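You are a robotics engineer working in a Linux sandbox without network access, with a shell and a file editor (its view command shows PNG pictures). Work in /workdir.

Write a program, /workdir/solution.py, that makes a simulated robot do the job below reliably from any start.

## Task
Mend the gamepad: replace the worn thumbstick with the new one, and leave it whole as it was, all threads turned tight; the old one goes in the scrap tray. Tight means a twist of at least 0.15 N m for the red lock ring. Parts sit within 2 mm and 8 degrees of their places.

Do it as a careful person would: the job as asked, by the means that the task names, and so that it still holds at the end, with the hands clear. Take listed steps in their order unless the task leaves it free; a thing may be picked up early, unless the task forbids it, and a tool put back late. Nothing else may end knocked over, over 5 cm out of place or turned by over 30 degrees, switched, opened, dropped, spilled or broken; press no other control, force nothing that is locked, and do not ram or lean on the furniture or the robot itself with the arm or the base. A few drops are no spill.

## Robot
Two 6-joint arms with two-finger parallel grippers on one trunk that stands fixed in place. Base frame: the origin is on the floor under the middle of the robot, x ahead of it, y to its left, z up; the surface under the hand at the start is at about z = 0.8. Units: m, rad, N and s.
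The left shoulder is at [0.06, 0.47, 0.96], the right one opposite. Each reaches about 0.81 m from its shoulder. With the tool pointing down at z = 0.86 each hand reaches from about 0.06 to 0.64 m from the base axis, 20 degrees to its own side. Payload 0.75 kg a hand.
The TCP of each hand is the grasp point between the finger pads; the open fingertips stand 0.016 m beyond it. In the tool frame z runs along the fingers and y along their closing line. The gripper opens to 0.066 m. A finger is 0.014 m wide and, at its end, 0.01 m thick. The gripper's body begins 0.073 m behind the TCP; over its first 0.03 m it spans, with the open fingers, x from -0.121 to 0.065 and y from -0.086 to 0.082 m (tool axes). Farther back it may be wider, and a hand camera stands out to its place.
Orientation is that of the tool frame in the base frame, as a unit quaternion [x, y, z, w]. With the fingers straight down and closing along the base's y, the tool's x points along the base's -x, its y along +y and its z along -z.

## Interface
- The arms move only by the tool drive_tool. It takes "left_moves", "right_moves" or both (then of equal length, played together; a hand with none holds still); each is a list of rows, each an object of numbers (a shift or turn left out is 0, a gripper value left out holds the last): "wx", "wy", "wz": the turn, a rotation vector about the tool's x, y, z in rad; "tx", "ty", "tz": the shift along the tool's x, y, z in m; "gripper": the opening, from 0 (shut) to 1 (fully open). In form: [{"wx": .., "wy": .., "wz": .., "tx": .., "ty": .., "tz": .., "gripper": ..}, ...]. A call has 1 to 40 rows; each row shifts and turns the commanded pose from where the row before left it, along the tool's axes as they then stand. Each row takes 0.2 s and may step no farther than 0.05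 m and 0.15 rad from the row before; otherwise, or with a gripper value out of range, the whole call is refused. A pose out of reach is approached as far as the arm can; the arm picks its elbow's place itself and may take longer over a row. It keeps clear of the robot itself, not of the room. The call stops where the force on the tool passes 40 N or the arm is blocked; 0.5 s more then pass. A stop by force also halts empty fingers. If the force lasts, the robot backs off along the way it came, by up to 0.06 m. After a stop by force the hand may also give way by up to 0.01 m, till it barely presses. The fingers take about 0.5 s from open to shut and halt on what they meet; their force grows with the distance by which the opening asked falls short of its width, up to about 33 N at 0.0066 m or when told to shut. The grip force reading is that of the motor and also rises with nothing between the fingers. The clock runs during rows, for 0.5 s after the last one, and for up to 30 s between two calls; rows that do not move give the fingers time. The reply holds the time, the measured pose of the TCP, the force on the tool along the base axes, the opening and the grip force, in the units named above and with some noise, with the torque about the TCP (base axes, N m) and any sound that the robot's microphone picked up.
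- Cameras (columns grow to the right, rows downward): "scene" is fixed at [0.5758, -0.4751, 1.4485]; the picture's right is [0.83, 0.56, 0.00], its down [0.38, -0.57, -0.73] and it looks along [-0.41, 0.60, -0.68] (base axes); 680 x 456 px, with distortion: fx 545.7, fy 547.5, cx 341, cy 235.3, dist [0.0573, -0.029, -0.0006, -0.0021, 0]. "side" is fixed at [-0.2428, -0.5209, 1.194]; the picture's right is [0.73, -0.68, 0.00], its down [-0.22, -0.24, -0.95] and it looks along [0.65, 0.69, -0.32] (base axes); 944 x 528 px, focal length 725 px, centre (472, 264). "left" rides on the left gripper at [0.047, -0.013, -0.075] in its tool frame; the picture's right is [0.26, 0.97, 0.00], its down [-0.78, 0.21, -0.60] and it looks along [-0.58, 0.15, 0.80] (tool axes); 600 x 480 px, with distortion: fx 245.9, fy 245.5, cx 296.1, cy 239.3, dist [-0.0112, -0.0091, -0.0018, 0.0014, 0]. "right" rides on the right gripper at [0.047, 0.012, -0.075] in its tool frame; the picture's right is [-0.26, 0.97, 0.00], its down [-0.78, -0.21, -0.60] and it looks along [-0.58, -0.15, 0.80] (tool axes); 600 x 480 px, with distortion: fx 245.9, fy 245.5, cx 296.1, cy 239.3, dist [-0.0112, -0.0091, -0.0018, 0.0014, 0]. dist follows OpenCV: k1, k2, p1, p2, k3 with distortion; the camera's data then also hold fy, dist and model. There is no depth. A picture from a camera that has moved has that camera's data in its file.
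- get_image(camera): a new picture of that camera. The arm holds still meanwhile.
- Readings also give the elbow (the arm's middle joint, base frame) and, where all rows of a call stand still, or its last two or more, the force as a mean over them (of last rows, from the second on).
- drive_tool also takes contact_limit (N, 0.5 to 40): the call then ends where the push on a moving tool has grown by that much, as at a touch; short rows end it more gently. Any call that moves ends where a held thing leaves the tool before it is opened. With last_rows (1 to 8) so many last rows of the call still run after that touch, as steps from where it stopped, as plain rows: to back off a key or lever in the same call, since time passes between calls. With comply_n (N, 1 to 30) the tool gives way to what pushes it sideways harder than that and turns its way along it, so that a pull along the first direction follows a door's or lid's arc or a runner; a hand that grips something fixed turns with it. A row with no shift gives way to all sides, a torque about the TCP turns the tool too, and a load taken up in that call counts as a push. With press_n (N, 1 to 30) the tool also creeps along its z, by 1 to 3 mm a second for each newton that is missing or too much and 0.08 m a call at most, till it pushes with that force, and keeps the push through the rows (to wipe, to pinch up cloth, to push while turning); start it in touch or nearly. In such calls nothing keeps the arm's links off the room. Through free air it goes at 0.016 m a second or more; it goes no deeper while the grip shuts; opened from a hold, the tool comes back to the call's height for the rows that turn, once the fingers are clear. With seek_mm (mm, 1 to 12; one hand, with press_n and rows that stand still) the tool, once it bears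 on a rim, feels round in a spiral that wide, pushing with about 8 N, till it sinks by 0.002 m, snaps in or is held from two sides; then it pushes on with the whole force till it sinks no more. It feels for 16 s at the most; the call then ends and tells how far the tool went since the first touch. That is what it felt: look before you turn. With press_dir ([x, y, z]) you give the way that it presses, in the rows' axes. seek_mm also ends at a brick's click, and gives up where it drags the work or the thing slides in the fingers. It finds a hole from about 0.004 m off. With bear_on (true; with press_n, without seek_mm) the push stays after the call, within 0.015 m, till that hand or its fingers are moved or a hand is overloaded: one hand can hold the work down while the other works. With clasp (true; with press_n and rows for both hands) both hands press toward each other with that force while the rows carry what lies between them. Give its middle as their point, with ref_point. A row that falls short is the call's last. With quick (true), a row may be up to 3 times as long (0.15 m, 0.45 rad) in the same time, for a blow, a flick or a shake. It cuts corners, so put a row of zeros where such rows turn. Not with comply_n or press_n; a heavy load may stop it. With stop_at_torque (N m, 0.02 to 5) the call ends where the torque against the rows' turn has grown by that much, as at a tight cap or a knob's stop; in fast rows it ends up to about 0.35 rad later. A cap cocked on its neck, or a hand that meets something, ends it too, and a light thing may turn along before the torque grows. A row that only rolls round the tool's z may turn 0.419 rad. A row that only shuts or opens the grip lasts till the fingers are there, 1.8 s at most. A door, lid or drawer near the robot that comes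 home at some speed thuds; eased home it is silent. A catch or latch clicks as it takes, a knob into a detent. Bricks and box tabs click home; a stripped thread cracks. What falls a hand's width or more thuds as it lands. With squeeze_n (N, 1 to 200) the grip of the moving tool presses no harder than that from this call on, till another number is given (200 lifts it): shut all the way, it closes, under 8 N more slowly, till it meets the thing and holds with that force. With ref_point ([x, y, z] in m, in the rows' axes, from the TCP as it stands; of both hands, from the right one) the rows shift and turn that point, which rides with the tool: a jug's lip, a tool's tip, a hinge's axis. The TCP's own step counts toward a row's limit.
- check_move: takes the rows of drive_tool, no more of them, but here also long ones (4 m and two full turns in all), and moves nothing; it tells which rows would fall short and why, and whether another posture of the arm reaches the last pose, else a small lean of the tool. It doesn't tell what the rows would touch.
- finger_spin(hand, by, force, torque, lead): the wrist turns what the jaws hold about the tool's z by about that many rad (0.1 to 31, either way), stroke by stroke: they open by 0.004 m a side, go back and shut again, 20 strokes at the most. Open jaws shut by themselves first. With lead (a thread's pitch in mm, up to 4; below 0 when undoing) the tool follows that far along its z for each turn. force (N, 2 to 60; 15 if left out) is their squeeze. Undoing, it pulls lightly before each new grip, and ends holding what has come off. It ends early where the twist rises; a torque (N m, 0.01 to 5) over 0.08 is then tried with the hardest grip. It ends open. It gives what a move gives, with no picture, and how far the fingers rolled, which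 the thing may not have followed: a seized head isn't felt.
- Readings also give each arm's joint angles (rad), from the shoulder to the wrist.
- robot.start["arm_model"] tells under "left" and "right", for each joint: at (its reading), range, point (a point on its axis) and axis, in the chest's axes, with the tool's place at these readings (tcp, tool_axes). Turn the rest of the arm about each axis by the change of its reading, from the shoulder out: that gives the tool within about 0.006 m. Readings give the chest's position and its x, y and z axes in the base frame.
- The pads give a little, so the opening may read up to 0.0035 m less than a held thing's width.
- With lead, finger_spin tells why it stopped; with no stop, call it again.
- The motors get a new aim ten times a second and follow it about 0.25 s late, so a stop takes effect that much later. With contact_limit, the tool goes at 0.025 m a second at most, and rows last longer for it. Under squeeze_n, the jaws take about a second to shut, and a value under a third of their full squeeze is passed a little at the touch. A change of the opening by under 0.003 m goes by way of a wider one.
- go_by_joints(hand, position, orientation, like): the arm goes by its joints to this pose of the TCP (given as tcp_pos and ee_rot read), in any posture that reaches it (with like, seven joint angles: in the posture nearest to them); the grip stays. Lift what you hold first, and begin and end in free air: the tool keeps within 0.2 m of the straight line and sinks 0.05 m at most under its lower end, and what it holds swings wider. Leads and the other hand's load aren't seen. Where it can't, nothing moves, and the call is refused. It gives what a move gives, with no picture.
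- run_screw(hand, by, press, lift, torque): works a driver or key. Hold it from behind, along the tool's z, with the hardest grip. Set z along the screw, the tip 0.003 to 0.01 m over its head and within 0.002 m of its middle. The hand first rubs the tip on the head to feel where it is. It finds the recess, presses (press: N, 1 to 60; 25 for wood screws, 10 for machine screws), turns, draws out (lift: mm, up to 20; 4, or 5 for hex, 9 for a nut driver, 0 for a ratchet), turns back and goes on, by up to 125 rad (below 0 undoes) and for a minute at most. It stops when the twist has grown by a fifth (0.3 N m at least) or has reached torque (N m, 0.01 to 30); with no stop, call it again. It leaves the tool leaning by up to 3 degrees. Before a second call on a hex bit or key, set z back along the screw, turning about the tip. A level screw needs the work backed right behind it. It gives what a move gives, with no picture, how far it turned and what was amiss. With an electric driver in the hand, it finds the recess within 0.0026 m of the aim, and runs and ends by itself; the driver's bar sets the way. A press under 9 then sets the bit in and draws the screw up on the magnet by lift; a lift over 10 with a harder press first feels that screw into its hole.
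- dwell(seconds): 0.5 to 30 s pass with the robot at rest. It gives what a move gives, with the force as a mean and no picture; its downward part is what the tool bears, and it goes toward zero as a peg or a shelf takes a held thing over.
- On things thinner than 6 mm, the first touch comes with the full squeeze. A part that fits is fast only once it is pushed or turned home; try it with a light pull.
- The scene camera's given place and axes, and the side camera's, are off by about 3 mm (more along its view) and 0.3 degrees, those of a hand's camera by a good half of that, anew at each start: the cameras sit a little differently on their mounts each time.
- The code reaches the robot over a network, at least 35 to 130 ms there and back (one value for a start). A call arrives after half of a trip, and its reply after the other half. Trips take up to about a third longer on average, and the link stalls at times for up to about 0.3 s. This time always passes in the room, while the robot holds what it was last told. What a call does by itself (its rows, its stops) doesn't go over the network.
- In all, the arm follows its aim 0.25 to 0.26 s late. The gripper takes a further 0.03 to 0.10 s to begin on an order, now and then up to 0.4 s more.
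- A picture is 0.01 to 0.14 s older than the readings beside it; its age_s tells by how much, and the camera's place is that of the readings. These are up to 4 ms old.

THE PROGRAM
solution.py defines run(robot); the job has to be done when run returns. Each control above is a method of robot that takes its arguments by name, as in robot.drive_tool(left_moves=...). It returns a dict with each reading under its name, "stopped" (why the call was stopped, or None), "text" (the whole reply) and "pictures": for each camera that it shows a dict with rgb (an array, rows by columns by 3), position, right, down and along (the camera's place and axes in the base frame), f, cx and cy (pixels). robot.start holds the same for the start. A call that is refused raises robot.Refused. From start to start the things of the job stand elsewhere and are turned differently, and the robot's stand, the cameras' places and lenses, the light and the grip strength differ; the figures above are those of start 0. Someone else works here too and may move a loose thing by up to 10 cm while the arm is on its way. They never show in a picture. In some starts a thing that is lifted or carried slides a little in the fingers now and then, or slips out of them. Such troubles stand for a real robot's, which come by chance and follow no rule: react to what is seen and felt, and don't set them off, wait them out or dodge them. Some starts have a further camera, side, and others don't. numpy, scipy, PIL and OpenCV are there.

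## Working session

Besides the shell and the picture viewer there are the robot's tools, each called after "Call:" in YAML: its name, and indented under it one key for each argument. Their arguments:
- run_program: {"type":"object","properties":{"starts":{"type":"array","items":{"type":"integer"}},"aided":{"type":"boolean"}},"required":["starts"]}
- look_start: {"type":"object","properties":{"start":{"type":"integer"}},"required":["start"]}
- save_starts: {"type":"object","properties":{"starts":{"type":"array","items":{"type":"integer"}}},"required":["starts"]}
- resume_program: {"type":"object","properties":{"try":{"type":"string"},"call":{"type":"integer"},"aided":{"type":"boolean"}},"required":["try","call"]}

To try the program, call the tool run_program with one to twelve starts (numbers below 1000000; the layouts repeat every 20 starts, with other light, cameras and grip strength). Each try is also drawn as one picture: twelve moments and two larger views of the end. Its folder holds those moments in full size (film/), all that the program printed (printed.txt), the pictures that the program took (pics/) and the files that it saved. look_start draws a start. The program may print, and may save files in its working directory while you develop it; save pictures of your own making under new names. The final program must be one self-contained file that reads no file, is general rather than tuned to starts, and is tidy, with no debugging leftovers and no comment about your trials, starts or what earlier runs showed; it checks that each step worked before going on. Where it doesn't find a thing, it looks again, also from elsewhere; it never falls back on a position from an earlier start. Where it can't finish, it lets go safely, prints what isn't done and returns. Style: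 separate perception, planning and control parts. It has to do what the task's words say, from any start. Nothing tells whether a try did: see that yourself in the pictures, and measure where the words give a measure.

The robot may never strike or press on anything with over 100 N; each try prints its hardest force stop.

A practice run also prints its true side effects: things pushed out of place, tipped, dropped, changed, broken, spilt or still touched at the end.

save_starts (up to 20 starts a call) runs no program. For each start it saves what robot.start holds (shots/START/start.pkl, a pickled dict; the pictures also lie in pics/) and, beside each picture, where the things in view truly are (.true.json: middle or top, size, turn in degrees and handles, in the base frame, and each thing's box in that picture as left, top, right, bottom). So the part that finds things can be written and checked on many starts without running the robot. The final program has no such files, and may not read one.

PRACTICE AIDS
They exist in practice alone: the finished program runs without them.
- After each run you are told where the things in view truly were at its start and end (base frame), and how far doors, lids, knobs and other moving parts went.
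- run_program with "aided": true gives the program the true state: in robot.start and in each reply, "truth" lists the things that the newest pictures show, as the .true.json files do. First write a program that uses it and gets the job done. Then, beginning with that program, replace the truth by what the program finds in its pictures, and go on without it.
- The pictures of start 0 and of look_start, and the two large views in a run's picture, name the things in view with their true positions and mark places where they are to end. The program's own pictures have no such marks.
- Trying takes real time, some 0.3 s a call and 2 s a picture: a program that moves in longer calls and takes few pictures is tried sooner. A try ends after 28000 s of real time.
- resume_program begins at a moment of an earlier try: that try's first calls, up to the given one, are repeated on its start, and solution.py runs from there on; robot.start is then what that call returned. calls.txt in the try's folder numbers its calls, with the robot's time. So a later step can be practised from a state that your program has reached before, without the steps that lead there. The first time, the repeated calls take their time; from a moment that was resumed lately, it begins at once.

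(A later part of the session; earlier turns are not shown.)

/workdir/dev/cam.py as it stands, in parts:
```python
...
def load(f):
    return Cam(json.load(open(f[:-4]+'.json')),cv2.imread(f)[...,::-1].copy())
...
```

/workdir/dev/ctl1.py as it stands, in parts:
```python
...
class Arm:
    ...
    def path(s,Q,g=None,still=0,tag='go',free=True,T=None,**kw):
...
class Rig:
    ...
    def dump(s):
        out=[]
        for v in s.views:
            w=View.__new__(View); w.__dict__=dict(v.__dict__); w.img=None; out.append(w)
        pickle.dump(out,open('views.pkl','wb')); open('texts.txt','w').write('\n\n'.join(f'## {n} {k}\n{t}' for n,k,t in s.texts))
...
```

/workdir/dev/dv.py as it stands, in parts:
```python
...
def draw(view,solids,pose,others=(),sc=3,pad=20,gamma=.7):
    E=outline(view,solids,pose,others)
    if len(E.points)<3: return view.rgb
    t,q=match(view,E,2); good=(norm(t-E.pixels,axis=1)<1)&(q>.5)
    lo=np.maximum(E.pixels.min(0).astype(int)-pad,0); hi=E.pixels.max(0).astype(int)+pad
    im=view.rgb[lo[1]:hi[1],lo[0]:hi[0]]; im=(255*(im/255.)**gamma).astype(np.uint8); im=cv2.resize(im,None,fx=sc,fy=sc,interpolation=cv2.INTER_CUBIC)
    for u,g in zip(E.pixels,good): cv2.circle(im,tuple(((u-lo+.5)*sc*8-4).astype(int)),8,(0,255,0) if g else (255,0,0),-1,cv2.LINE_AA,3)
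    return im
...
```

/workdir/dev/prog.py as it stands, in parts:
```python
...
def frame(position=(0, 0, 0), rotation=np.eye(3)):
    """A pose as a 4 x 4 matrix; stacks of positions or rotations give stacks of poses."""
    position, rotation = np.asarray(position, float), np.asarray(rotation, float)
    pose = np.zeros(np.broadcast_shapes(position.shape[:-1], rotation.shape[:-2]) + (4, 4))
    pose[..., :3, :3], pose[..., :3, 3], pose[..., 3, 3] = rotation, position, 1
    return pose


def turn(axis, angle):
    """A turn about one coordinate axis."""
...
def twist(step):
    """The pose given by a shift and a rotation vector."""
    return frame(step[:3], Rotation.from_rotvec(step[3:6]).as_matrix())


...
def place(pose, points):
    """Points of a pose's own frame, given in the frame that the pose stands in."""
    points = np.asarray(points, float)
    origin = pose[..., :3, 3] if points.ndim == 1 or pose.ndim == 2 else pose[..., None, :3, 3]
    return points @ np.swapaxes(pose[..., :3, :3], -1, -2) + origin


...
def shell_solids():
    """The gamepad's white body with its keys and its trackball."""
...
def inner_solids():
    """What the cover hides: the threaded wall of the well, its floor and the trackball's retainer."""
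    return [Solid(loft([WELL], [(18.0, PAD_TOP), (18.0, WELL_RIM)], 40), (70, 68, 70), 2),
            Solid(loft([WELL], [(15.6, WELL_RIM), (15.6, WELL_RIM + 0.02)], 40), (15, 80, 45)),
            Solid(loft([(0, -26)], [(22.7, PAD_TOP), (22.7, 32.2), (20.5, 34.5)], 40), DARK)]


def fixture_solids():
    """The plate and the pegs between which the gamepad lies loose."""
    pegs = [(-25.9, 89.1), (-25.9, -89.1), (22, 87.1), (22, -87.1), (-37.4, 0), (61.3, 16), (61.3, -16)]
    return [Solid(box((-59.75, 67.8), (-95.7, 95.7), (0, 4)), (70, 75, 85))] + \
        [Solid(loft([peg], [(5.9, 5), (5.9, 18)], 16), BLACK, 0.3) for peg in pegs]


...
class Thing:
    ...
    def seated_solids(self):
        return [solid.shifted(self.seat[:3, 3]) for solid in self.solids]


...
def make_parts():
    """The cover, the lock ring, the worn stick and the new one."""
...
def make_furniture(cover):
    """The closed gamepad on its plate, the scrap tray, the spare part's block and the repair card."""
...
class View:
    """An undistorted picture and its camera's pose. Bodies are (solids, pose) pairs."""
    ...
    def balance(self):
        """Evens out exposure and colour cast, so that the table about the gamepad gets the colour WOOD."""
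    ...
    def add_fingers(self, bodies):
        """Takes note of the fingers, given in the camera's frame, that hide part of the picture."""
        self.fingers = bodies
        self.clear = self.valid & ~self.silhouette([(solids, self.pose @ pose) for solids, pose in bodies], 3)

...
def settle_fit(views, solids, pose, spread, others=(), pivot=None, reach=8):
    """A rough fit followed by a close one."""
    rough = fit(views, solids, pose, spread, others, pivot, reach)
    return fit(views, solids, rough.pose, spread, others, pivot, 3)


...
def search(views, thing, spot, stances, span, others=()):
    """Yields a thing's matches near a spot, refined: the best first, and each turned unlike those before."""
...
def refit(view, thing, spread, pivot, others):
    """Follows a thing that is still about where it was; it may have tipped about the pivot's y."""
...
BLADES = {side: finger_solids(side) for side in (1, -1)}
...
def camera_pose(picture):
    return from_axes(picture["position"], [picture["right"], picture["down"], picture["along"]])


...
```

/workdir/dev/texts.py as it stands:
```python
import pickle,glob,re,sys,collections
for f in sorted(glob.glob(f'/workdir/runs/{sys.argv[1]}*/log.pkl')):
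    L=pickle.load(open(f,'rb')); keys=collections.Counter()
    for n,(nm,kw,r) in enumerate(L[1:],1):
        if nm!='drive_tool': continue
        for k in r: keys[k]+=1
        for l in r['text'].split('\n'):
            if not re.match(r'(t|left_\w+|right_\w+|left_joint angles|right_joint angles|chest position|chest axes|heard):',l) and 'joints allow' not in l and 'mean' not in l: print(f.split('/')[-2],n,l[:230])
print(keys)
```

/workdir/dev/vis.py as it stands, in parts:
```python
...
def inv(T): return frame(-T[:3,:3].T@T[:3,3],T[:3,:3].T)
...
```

View /workdir/pics/a.png

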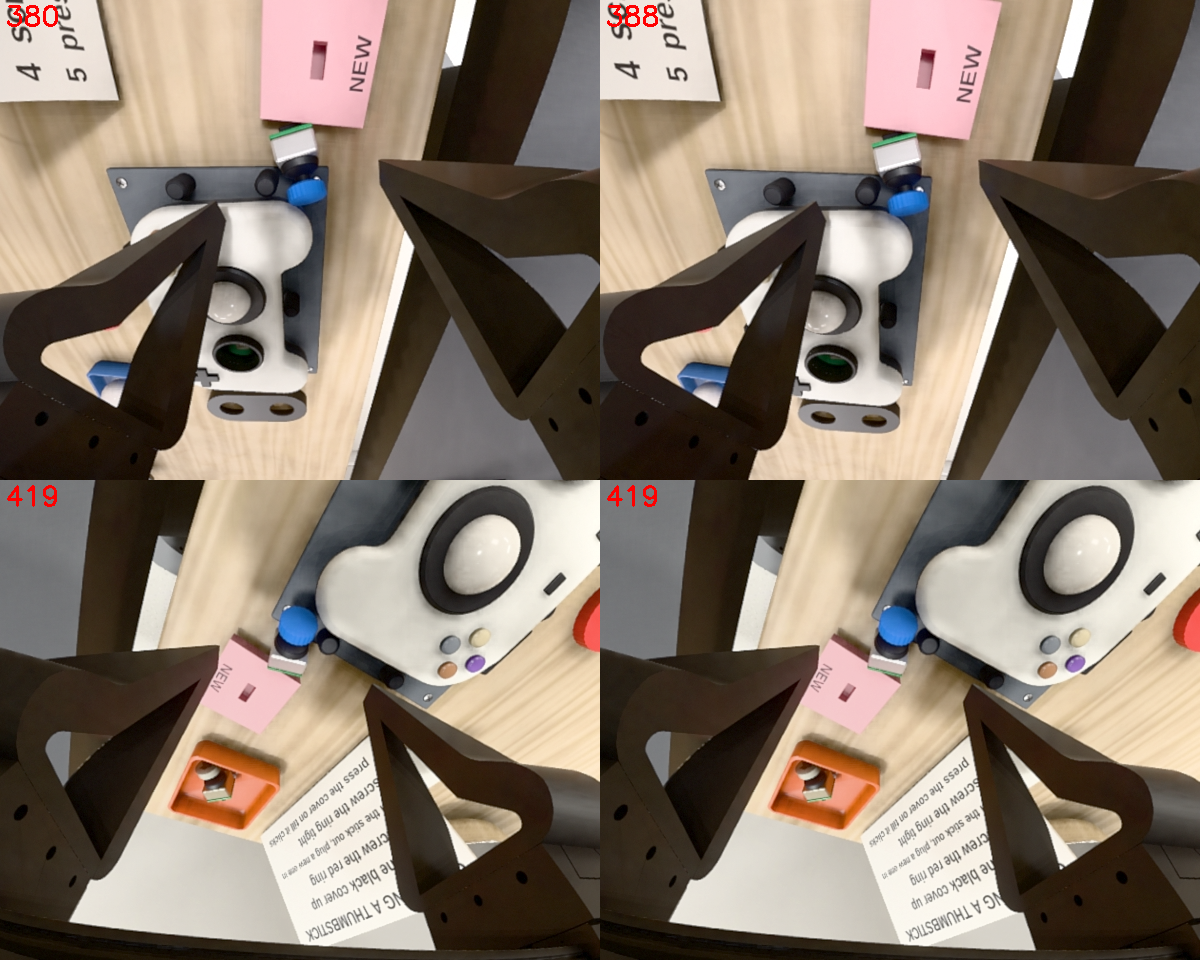

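```bash
cd /workdir; grep -n -B7 -A22 "not seen where" runs/037_start135/trace.txt | grep -v ' pic ' | cut -c1-150 | head -90; grep -E "(left|right) pad" runs/037_start135/trace.txt
```

```text
324-218    r [ -78.  -506.2  242.5] h-0 l1 err [0. 0. 0.] push0 F [-0.7  1.4 -0.9] op31.9 
325-219    r [-0.2 25.3 94.7] h91 l30 err [-0.  -1.3 -0.4]  F [ -5.7 -10.5  -0.9] op31.9 
327-220   fit gamepad 0.33 464 [ 0.  -2.8  5.7] h0.8 s0.5 [-0.8 -4.1  6.2 -0.  -0.1 -0.5]
328-221    l [-23.8  81.9  66.7] h-0 l47 err [ 1.4 -1.5  3.7]  F [-1.3  0.4  0. ] op0.0 
329-222    l [-23.9 119.3 115.1] h-0 l48 err [0.8 0.6 4.5]  F [2.4 0.9 1.1] op0.0 
330-223    l [-70.8 294.7 245.4] h-0 l1 err [0.4 0.2 1.3]  F [-1.8  1.1 -1.1] op0.0 
331:223 TROUBLE the gamepad is not seen where it was
332-224    l [-70.7 295.2 245.4] h-0 l1 err [0.1 0.5 0. ] push0 F [ 3.2 -2.   1.5] op0.0 
333-225    l [-71.  294.2 245.4] h-0 l1 err [-0.4 -1.  -0. ] push0 F [ 2.3 -1.5 -0.8] op0.0 
334-226    l [-71.3 294.5 246. ] h-0 l1 err [0. 0. 0.] push0 F [ 3.1 -0.9  0.5] op7.9 
335-227    l [-71.4 294.3 246.1] h-0 l2 err [-0.2 -0.3  0.1]  F [ 1.2 -1.7 -0.1] op7.9 
336-228    r [ 0.6 25.6 95.9] h92 l29 err [-0.2 -0.2 -0.1] push0 F [-5.6 -9.2 -0.7] op31.9 
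337-229    r [ 0.6 26.3 98.8] h92 l29 err [-0.   0.6  2.9] push0 F [ -7.8 -13.5  -1.6] op31.9 
338-230    r [ 1.5 26.  98.9] h92 l29 err [0. 0. 0.] push0 F [-0.4 -1.7  0.1] op39.7 
339-231    r [ 1.7 26.5 99.9] h92 l29 err [0.3 0.5 1. ]  F [ -7.  -11.8  -1.3] op39.7 
340-232    r [ -78.5 -507.   241.8] h-1 l1 err [-1.8 -2.5 -2.2]  F [-2.9 -0.5  0.2] op39.7 
341-233    l [-71.7 293.7 246.5] h-0 l2 err [0. 0. 0.] push0 F [ 1.4 -0.4 -1.2] op65.9 
342-234    l [ 28.2  52.5 127.3] h-30 l24 err [-1.   1.9 -0.6]  F [-4.5  3.9 -0.8] op65.9 
344-236    l [-27.6   0.1 136.7] h-31 l12 err [ 0.8 -1.2 -0.2]  F [ 0.6 -0.4 -0.7] op65.9 
346-238    l [  1.2 -28.2 135.6] h59 l12 err [ 0.5 -0.5 -1.4]  F [ 0.2 -1.4 -0.8] op65.9 
348-239 find gamepad 0.90 0.93 [-0.6  1.4 -0.1] h1.1 s0.2
349-239 plan worn thumbstick right 2.31 [-0.1 26.5 60.1] h-88.6 s150.2 [ -29.4 -248.4   48.2] h-59.2 s149.9
350-239 hold left [-23.5  72.9  43.3] h-180.0 s132.0
351-240    l [-26.   71.9  88.1] h1 l48 err [-0.3 -2.   3. ]  F [ 3.5 -1.8  0.5] op65.9 
353-241   fit gamepad 0.91 420 [-0.2  2.4 -0.7] h1.0 s0.4 [ 0.4  1.  -0.6 -0.1 -0.1 -0.1]
--
367-255    r [ -78.4 -506.8  241.4] h-1 l1 err [0. 0. 0.] push0 F [ 1.6 -0.1  0.3] op31.9 
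368-256    r [-0.  28.8 96.4] h92 l29 err [-0.2  1.1  2. ]  F [2.5 4.4 0.6] op31.9 
370-257   fit gamepad 0.33 425 [ 0.  -2.5  5.8] h0.3 s0.6 [ 0.2 -4.9  6.5 -0.2 -0.1 -0.7]
371-258    l [-23.4  82.9  63.3] h-0 l47 err [ 2.3 -0.3  0.1]  F [ 1.9 -1.3 -1.1] op0.0 
372-259    l [-23.9 119.  107.6] h-0 l48 err [ 0.3 -0.8  0.5]  F [ 0.9 -0.9 -1.8] op0.0 
373-260    l [-73.1 296.  244.6] h-0 l0 err [-1.9  1.5  0.6]  F [0.1 1.  0.8] op0.0 
374:260 TROUBLE the gamepad is not seen where it was
375-261    l [-73.3 296.6 245.1] h-0 l1 err [-0.2  0.7  0.4] push0 F [ 4.8 -2.2  2.9] op0.0 
376-262    l [-73.6 297.1 245.5] h-0 l1 err [-0.3  0.4  0.4] push0 F [ 3.7 -2.6  1.8] op0.0 
377-263    l [-73.7 297.2 245.5] h-0 l1 err [0. 0. 0.] push0 F [ 1.5 -1.1  0. ] op8.0 
378-264    l [-73.8 297.1 245.5] h-0 l1 err [-0.1 -0.1  0. ]  F [ 3.2 -1.5  1.5] op8.0 
379-265    r [ 0.5 27.8 95.8] h92 l29 err [-0.  -0.4  0.1] push0 F [ -4.5 -10.9  -1.6] op31.9 
380-266    r [ 0.7 27.6 95.8] h92 l29 err [ 0.2 -0.2  0. ] push0 F [0.9 2.3 1. ] op31.9 
381-267    r [ 0.2 27.1 98.1] h92 l29 err [0. 0. 0.] push0 F [ -7.3 -12.3  -1.5] op39.9 
382-268    r [ 0.1 26.7 99. ] h92 l29 err [-0.1 -0.4  0.9]  F [-3.4 -6.8 -0.8] op39.9 
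383-269    r [ -79.2 -506.7  245.3] h-0 l1 err [-2.6 -2.2  1.3]  F [ 0.2 -0.8  0.8] op39.9 
384-270    l [-74.4 297.5 245.4] h-0 l1 err [0. 0. 0.] push0 F [ 3.1  0.4 -0.2] op66.0 
385-271    l [ 26.6  53.2 127.5] h-30 l24 err [-1.7  1.4 -0.4]  F [-4.2  2.7 -0.3] op66.0 
387-273    l [-29.3   3.3 132.8] h-31 l12 err [-0.   0.9 -4.1]  F [ 0.1  1.3 -0.9] op66.0 
389-275    l [  0.3 -27.3 135.2] h59 l12 err [ 0.5 -0.6 -1.8]  F [-0.5 -0.8  0.8] op66.0 
391-276 find gamepad 0.89 0.93 [-0.1  1.6 -0.1] h0.6 s0.3
392-276 plan worn thumbstick right 2.47 [ 0.2 27.7 59.4] h-88.6 s150.3 [ -29.4 -248.4   48.2] h-59.2 s149.9
393-276 hold left [-23.5  72.9  43.3] h-180.0 s132.0
394-277    l [-23.7  74.   86. ] h1 l48 err [ 0.8 -0.2  1. ]  F [ 2.9 -2.  -1.5] op66.0 
396-278   fit gamepad 0.91 416 [ 0.2  2.3 -0.2] h0.6 s0.4 [ 0.3  0.7 -0.1 -0.2 -0.  -0. ]
3 right pad 0.88 [  2.9 -25.8 -14.5 -37.6  19.3 -13. ]
5 right pad 0.88 [-0.8 -2.3 -0.1  0.5 -1.5 -1.5]
7 right pad 0.92 [-1.   0.5  1.8  2.5 -0.2  1.9]
9 right pad 0.97 [ 0.7  0.1  1.   3.5 -1.3  1.3]
12 left pad 0.90 [  9.2   8.1 -19.1  70.8 -35.8 -19.7]
14 left pad 0.89 [-0.3  0.8 -0.3 -1.3 -0.4  1.7]
16 left pad 0.76 [ 3.3 -2.8  3.1 -3.  -7.5  1.2]
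18 left pad 0.89 [-0.5 -0.3 -0.6  0.7 -9.9 -0.7]
```

```bash
cd /workdir; sed -n '398,420p' runs/037_start135/trace.txt | cut -c1-140; sed -n '218,222p' runs/037_start135/calls.txt | cut -c1-120; cat > solution.py <<'E'
import pickle
def run(robot):
    r=robot.get_image(camera="right")
    pickle.dump((robot.start,r),open('shot.pkl','wb'))
E
```

```text
280    l [-24.   74.4  47.4] h1 l48 err [ 0.3 -0.7 -0.3]  F [ 0.2  0.7 -1.1] op0.1 
281    l [-24.   74.4  47.4] h1 l48 err [ 0.4 -0.7  0. ]  F [-0.6 -0.1 -1.6] op0.1 
282    l [-24.5  74.7  47.1] h1 l48 err [-0.1 -0.4 -0.3]  F [-1.1  0.4 -0.9] op0.1 
283    l [-23.7  73.9  47.1] h1 l48 err [ 0.7 -1.1  2.4] push0 F [-4.5  4.2  7.3] op0.1 
284    l [-23.6  73.5  47.2] h1 l48 err [ 1.3 -2.3  3.9] push-1 F [-0.7 -1.7  6.8] op0.1 
285    l [-23.6  73.6  47.1] h1 l48 err [ 1.9 -3.1  5.1] push-2 F [ 1.6 -1.5  6.6] op0.1 
286    l [-23.7  73.9  47.1] h1 l48 err [ 2.3 -3.8  6.4] push-3 F [ 0.7 -3.4  8.6] op0.1 
287    l [-23.9  73.   47.3] h1 l48 err [-0.2 -0.9  0.2] push0 F [-1.5  2.1  2.1] op0.1 
288    l [-24.   73.3  47. ] h0 l48 err [ 2.6 -5.4  5.2] push-4 F [ 0.2 -5.1  9.9] op0.1 
289    l [-24.3  74.3  46.9] h-0 l48 err [ 4.5 -8.  10.6] push-8 F [ 1.1 -5.2 13. ] op0.1 
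290    l [-24.4  74.4  46.9] h-0 l47 err [  6.7 -11.7  16. ] push-12 F [ 1.8 -7.7 16.5] op0.1 
291    l [-24.4  74.3  46.9] h-1 l47 err [  6.6 -11.8  16.1] push-12 F [ 2.3 -8.1 17.1] op0.1 
292    r [ -79.  -506.4  244.5] h-0 l1 err [0. 0. 0.] push0 F [-0.5 -0.4  0.3] op32.0 
293    r [ 0.1 29.2 94.3] h92 l29 err [-0.3  0.7  0.1]  F [ -5.7 -10.8  -1.2] op32.0 
294  pic right
294   fit gamepad 0.77 482 [0.4 3.7 6.1] h0.4 s0.6 [ 0.3  1.4  6.3  0.6 -0.2 -0.2]
295    r [-0.1 30.4 88.6] h91 l30 err [-0.7  1.   0.8]  F [ -6.6 -11.3  -1. ] op32.0 
296  pic right
296   fit gamepad 0.74 477 [0.5 3.8 5.9] h0.4 s0.6 [ 0.1  0.1 -0.2 -0.  -0.1  0. ]
297    r [ 0.7 30.5 79.9] h91 l30 err [0.2 1.  2.3]  F [1.2 3.1 0.9] op32.0 
298    r [-0.6 28.6 75.5] h91 l29 err [-1.2 -0.9 -2.1]  F [-3.6 -7.6 -1.3] op32.0 
299    r [ 1.  31.  80.8] h91 l30 err [0.4 1.4 3.1]  F [-4.  -8.9 -1.4] op32.0 
300    r [ 0.9 30.7 79.6] h91 l29 err [0.2 1.1 1.9]  F [-1.4 -3.5 -1. ] op32.0 
218 339.8 s drive_tool
219 344.3 s drive_tool
220 344.4 s get_image
221 347.7 s drive_tool
222 349.6 s drive_tool
```

Call:
resume_program:
  try: "037_start135"
  call: 219
  aided: true

```text
start 135: the program ran to its end; ended at 345 s after 1 calls; force stops 0; side effects: pad body is still touched; picture: runs/039_start135/film.png
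truly, at the start (base frame, m): new thumbstick middle [0.424, 0.042, 0.82], turned 56.0 degrees; red lock ring middle [0.313, 0.121, 0.835], turned -90.0 degrees; black oval cover middle [0.313, 0.095, 0.837], turned -90.0 degrees; worn thumbstick middle [0.313, 0.121, 0.836], turned -90.0 degrees; pad scrap top [0.282, -0.153, 0.804], turned -90.0 degrees; white gamepad middle [0.317, 0.095, 0.826], turned -90.0 degrees; spare part block middle [0.275, -0.057, 0.806], turned -90.0 degrees; white trackball middle [0.39, 0.24, 0.818], turned -108.0 degrees; repair card middle [0.402, -0.125, 0.85], turned -91.0 degrees; scrap tray middle [0.282, -0.153, 0.811], turned -90.0 degrees; blue parts tray middle [0.39, 0.24, 0.808], turned -108.0 degrees; kitchen scale tare button middle [0.514, 0.335, 0.819], slid to -0.0 (shut 0.0, open 0.002); steel parts dish middle [0.55, -0.13, 0.821], turned -90.0 degrees; grey resin ball cup middle [0.62, 0.22, 0.806], turned -90.0 degrees; cell tester key middle [0.638, 0.092, 0.818], slid to -0.0 (shut 0.0, open 0.002); sprung contact middle [0.669, 0.145, 0.824], slid to -0.0 (shut 0.0, open 0.005)
truly, at the end (base frame, m): new thumbstick middle [0.424, 0.042, 0.82], turned 56.0 degrees; red lock ring middle [0.282, 0.243, 0.804], turned 180.0 degrees; black oval cover middle [0.449, 0.135, 0.806], turned -90.0 degrees; worn thumbstick middle [0.312, 0.122, 0.836], turned -89.0 degrees; pad scrap top [0.282, -0.153, 0.804], turned -90.0 degrees; white gamepad middle [0.316, 0.096, 0.826], turned -88.0 degrees; white trackball middle [0.39, 0.24, 0.818], turned -108.0 degrees; blue parts tray middle [0.39, 0.24, 0.808], turned -108.0 degrees; spare part block middle [0.275, -0.057, 0.806], turned -90.0 degrees; repair card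 middle [0.402, -0.125, 0.85], turned -91.0 degrees; kitchen scale tare button middle [0.514, 0.335, 0.819], slid to -0.0 (shut 0.0, open 0.002); scrap tray middle [0.282, -0.153, 0.811], turned -90.0 degrees; cell tester key middle [0.638, 0.092, 0.818], slid to -0.0 (shut 0.0, open 0.002); grey resin ball cup middle [0.62, 0.22, 0.806], turned -90.0 degrees; white battery cell middle [0.629, 0.0, 0.807], turned -90.0 degrees; steel parts dish middle [0.55, -0.13, 0.821], turned -90.0 degrees
truly, parts that move: kitchen scale tare button slides from 0 (shut) to 2 (open) mm: -0 at the start, -0 to -0 on the way, -0 at the end; cell tester key slides from 0 (shut) to 2 (open) mm: -0 at the start, -0 to -0 on the way, -0 at the end; sprung contact slides from 0 (shut) to 5 (open) mm: -0 at the start, -0 to -0 on the way, -0 at the end; top drawer slides from 0 (shut) to 315 (open) mm: 0 at the start, 0 to 0 on the way, 0 at the end
```

```bash
cd /workdir; cat > dev/y2.py <<'E'
import sys; sys.path.insert(0,'/workdir/dev')
from dv import *
import prog
st,r=pickle.load(open('/workdir/runs/039_start135/shot.pkl','rb')); pic=r['pictures']['right']
P=frame(1e3*np.array(st['right_tcp_pos']),Rotation.from_quat(st['right_ee_rot']).as_matrix())
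mount=inv(P)@camera_pose(pic)
cover,ring,worn,new=make_parts(); pad=make_furniture(cover)[0]
pad.solids=shell_solids()+inner_solids()
base=frame((-313,-95,-800))
v=View(pic,base@P@mount); v.add_fingers([(s,inv(mount)@frame((0,k*16,0))) for k,s in BLADES.items()]); v.balance()
worn.pose=frame((0,26,16)); others=[(fixture_solids(),np.eye(4))]
pose=next(search([v],pad,np.zeros(3),turn(Z,np.array([-.06,0,.06])),(36,36,24),others))[1]
f=settle_fit([v],pad.solids,pose,(15,15,15,.1,.1,.1),others,reach=10); print(f)
pickle.dump((v,f.pose),open('/tmp/v135.pkl','wb'))
cv2.imwrite('/workdir/pics/a.png',draw(v,pad.solids,f.pose,others,sc=2,pad=40)[...,::-1])
rng=np.random.default_rng(0); res=[]
for k in range(24):
    d=rng.normal(size=3); d*=rng.uniform(5,12)/norm(d)
    pad.pose=frame(d)@f.pose
    t=time.process_time()
    p=refit(v,pad,(3,3,2,.02,.02,.06),frame(place(pad.pose,pad.middle)),others)
    print(d,None if p is None else (p-f.pose)[:3,3],round(time.process_time()-t,1))
E
python dev/y2.py
```

```text
Fit(pose=array([[ 1.  , -0.02,  0.07, 46.97],
       [ 0.02,  1.  ,  0.  , 38.77],
       [-0.07,  0.  ,  1.  ,  4.87],
       [ 0.  ,  0.  ,  0.  ,  1.  ]]), quality=np.float32(0.08529583), count=527)
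[ 0.97 -1.01  4.92] None 0.7
[-3.72  2.51  9.06] None 0.6
[-2.24 -4.03 -1.98] None 0.7
[-5.47 -0.51 -2.93] None 0.7
[-5.76 -3.35  4.36] None 0.7
[-0.8   8.54 -4.16] None 0.6
[ 9.13  0.95 -7.52] None 0.6
[-3.13  1.5  -6.9 ] None 0.6
[-1.89  6.43  2.55] None 0.6
[-4.77 -0.95  5.72] None 0.7
[-3.89  4.68  4.16] None 0.6
[ 1.63 -1.94  9.01] None 0.7
[5.32 3.89 1.06] None 0.7
[-0.02  2.75 -5.39] None 0.6
[ 1.6   2.59 -4.41] None 0.6
[-1.85 -4.95  7.36] None 0.7
[ 2.33 -1.83 11.21] None 0.6
[  3.17 -11.04   0.26] None 0.7
[ 5.54 -3.41 10.05] None 0.7
[-4.89  6.92  0.36] None 0.7
[ 2.51 -8.44 -5.03] None 0.6
[-8.39  4.14  3.82] None 0.6
[-4.45  9.97 -1.7 ] None 0.6
[-5.75 -9.77  3.32] None 0.7
```

View /workdir/pics/a.png

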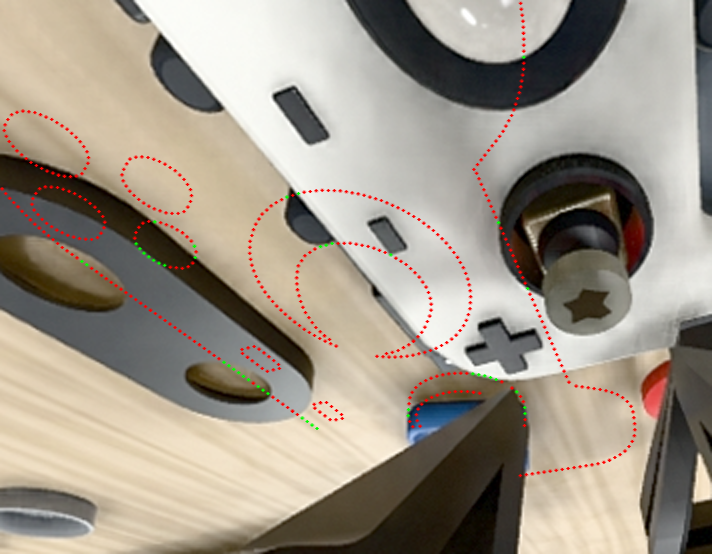

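```bash
cd /workdir; cat > dev/y2.py <<'E'
import sys; sys.path.insert(0,'/workdir/dev')
from dv import *
import prog
v,_=pickle.load(open('/tmp/v135.pkl','rb'))
cover,ring,worn,new=make_parts(); pad=make_furniture(cover)[0]
pad.solids=shell_solids()+inner_solids()+worn.seated_solids(); others=[(fixture_solids(),np.eye(4))]
rng=np.random.default_rng(0)
fits=[settle_fit([v],pad.solids,twist(np.r_[rng.normal(0,12,3),rng.normal(0,.03,3)]),(15,15,15,.1,.1,.1),others,reach=14) for k in range(40)]
f=max(fits,key=lambda f:f.quality); print(f)
cv2.imwrite('/workdir/pics/a.png',draw(v,pad.solids,f.pose,others,sc=2,pad=40)[...,::-1])
spread=(3,3,2,.02,.02,.06)
for k in range(24):
    d=rng.normal(size=3); d*=rng.uniform(5,14)/norm(d)
    pad.pose=frame(d)@f.pose; pivot=frame(place(pad.pose,pad.middle))
    t=time.process_time()
    q0=settle_fit([v],pad.solids,pad.pose,spread,others,pivot).quality
    p=refit(v,pad,spread,pivot,others)
    q1=settle_fit([v],pad.solids,pad.pose,spread,others,pivot,reach=16).quality
    qs=[settle_fit([v],pad.solids,frame(s)@pad.pose,spread,others,pivot,reach=12).quality for s in 6*np.vstack([np.eye(3),-np.eye(3)])]
    print(d,round(q0,2),None if p is None else (p-f.pose)[:3,3],round(q1,2),np.round(qs,2),round(time.process_time()-t,1))
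E
python dev/y2.py
```

```text
Fit(pose=array([[ 1.  , -0.04,  0.02,  1.48],
       [ 0.04,  1.  ,  0.03, -7.25],
       [-0.02, -0.03,  1.  , -2.85],
       [ 0.  ,  0.  ,  0.  ,  1.  ]]), quality=np.float32(0.7275253), count=567)
[ 4.55 -1.21  3.  ] 0.73 [-0.  0. -0.] 0.73 [0.1  0.73 0.18 0.73 0.73 0.73] 6.6
[13.55  1.53 -2.94] 0.1 [ 0.  0. -0.] 0.06 [0.08 0.09 0.09 0.73 0.08 0.04] 6.4
[ -3.27 -12.31   2.04] 0.15 None 0.19 [0.24 0.73 0.38 0.07 0.07 0.07] 7.7
[ 8.01 -6.92  6.05] 0.11 [-0. -0.  0.] 0.17 [0.12 0.08 0.1  0.73 0.11 0.09] 7.4
[-5.12  1.25 -6.36] 0.26 None 0.73 [0.73 0.73 0.73 0.1  0.12 0.15] 5.7
[-4.5  -2.9  -6.81] 0.15 None 0.73 [0.73 0.73 0.73 0.12 0.07 0.11] 5.9
[-0.04  4.89 -3.89] 0.73 [ 0.  0. -0.] 0.73 [0.73 0.73 0.73 0.73 0.73 0.73] 5.2
[-5.56 -3.25 10.82] 0.73 [-0.04 -0.02  0.06] 0.73 [0.72 0.17 0.18 0.14 0.73 0.73] 5.7
[-4.07 -6.96 -5.08] 0.08 [-0.  0. -0.] 0.39 [0.25 0.73 0.73 0.11 0.08 0.1 ] 6.7
[  0.3   -6.4  -11.05] 0.11 [ 0.02  0.02 -0.04] 0.19 [0.14 0.38 0.38 0.11 0.08 0.07] 7.0
[ 7.3  -6.06 -3.57] 0.1 None 0.73 [0.07 0.73 0.1  0.38 0.19 0.17] 7.0
[-8.72  0.34 -3.18] 0.11 None 0.73 [0.73 0.08 0.72 0.1  0.11 0.15] 5.9
[-2.57  2.94 -4.69] 0.73 [ 0.  0. -0.] 0.73 [0.73 0.73 0.73 0.18 0.73 0.73] 5.2
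[ 6.07  7.16 -9.1 ] 0.73 [ 0.  0. -0.] 0.73 [0.08 0.72 0.73 0.73 0.73 0.73] 5.1
[-2.22  2.29 -9.6 ] 0.73 [ 0.  0. -0.] 0.73 [0.73 0.73 0.73 0.15 0.15 0.15] 5.2
[11.43  6.05  5.3 ] 0.06 None 0.06 [0.05 0.06 0.07 0.07 0.11 0.06] 5.7
[-11.4    2.56   1.47] 0.07 None 0.07 [0.73 0.06 0.06 0.08 0.08 0.09] 5.7
[ -2.61 -11.19   0.98] 0.12 None 0.38 [0.25 0.73 0.73 0.08 0.07 0.07] 7.3
[-1.98 -3.48  9.25] 0.73 [-0. -0.  0.] 0.73 [0.73 0.24 0.72 0.73 0.73 0.73] 5.7
[ 8.8   1.51 -6.87] 0.07 None 0.73 [0.1  0.73 0.53 0.73 0.3  0.28] 5.7
[-6.37  4.68  2.41] 0.07 None 0.73 [0.73 0.2  0.18 0.08 0.73 0.73] 5.8
[-7.1   1.94  6.17] 0.18 None 0.73 [0.73 0.18 0.18 0.07 0.73 0.73] 6.2
[ 8.94 -8.03  1.44] 0.09 None 0.12 [0.11 0.07 0.12 0.73 0.05 0.2 ] 7.0
[ 0.9  -4.63  1.97] 0.73 [-0.  0.  0.] 0.73 [0.73 0.73 0.73 0.73 0.38 0.73] 5.5
```

```bash
cd /workdir; python dev/texts.py 037_start1[23] | grep -v 'stops so far' | grep -vi 'torque against' | cut -c1-330 | awk '{k=$3$4$5$6; if(c[k]++<2)print}' | head -30; python - <<'E'
import pickle
L=pickle.load(open('/workdir/runs/037_start129/log.pkl','rb'))
print(L[180][2]['text'])
E
```

```text
037_start125 500 stopped in row 6 (left hand): the torque grew by the amount asked; the commanded pose is now the measured one
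037_start126 499 stopped in row 12 (left hand): the torque grew by the amount asked; the commanded pose is now the measured one
037_start127 502 stopped in row 7 (left hand): the torque grew by the amount asked; the commanded pose is now the measured one
037_start129 198 left hand out of reach, approached as far as the arm can: row 1 (row 1: joint 2 at its end (1 is at the shoulder); short by 0.004 m and 0.0 rad)
037_start129 202 stopped in row 16 (left hand): the force on the tool passed its limit at 40 N (the readings are from after the stop); the commanded pose is now the measured one
037_start130 87 stopped in row 1 (left hand): the held thing left the tool; the commanded pose is now the measured one
037_start138 525 stopped in row 7 (left hand): the torque grew by the amount asked; the commanded pose is now the measured one
037_start139 94 stopped in row 8 (left hand): the held thing left the tool; the commanded pose is now the measured one
Counter({'stopped': 504, 'text': 504, 't': 504, 'left_tcp_pos': 504, 'left_ee_rot': 504, 'left_ft_force': 504, 'left_torque': 504, 'left_opening': 504, 'left_finger_force': 504, 'left_joint angles': 504, 'left_elbow': 504, 'right_tcp_pos': 504, 'right_ee_rot': 504, 'right_ft_force': 504, 'right_torque': 504, 'right_opening': 504
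t: 282.9
left_tcp_pos: [0.4865, 0.0791, 0.8642]
left_ee_rot: [0.594, 0.804, -0.003, 0.027]
left_ft_force: [-0.8, 2.0, -0.9]
left_torque: [-0.12, 0.03, -0.01]
left_opening: 0.0434
left_finger_force: 33.5
left_joint angles: [0.742, 0.888, 0.0, 0.812, 0.002, 1.388, -0.532]
left_elbow: [0.2583, 0.2864, 1.1046]
right_tcp_pos: [0.2347, -0.3908, 1.0581]
right_ee_rot: [-0.009, 0.998, 0.059, 0.013]
right_ft_force: [-0.2, -0.4, -0.2]
right_torque: [-0.01, -0.01, 0.04]
right_opening: 0.0002
right_finger_force: 25.5
right_joint angles: [0.318, -0.604, 0.0, 2.122, 0.105, 1.56, 0.302]
right_elbow: [-0.0546, -0.5099, 1.2413]
left joints allow a turn about the tool's z of: [2.443, -3.491]
chest position: [0.0, -0.0001, 0.96]
chest axes: [[1.0, 0.0, 0.0], [0.0, 1.0, 0.0], [0.0, 0.0, 1.0]]
```

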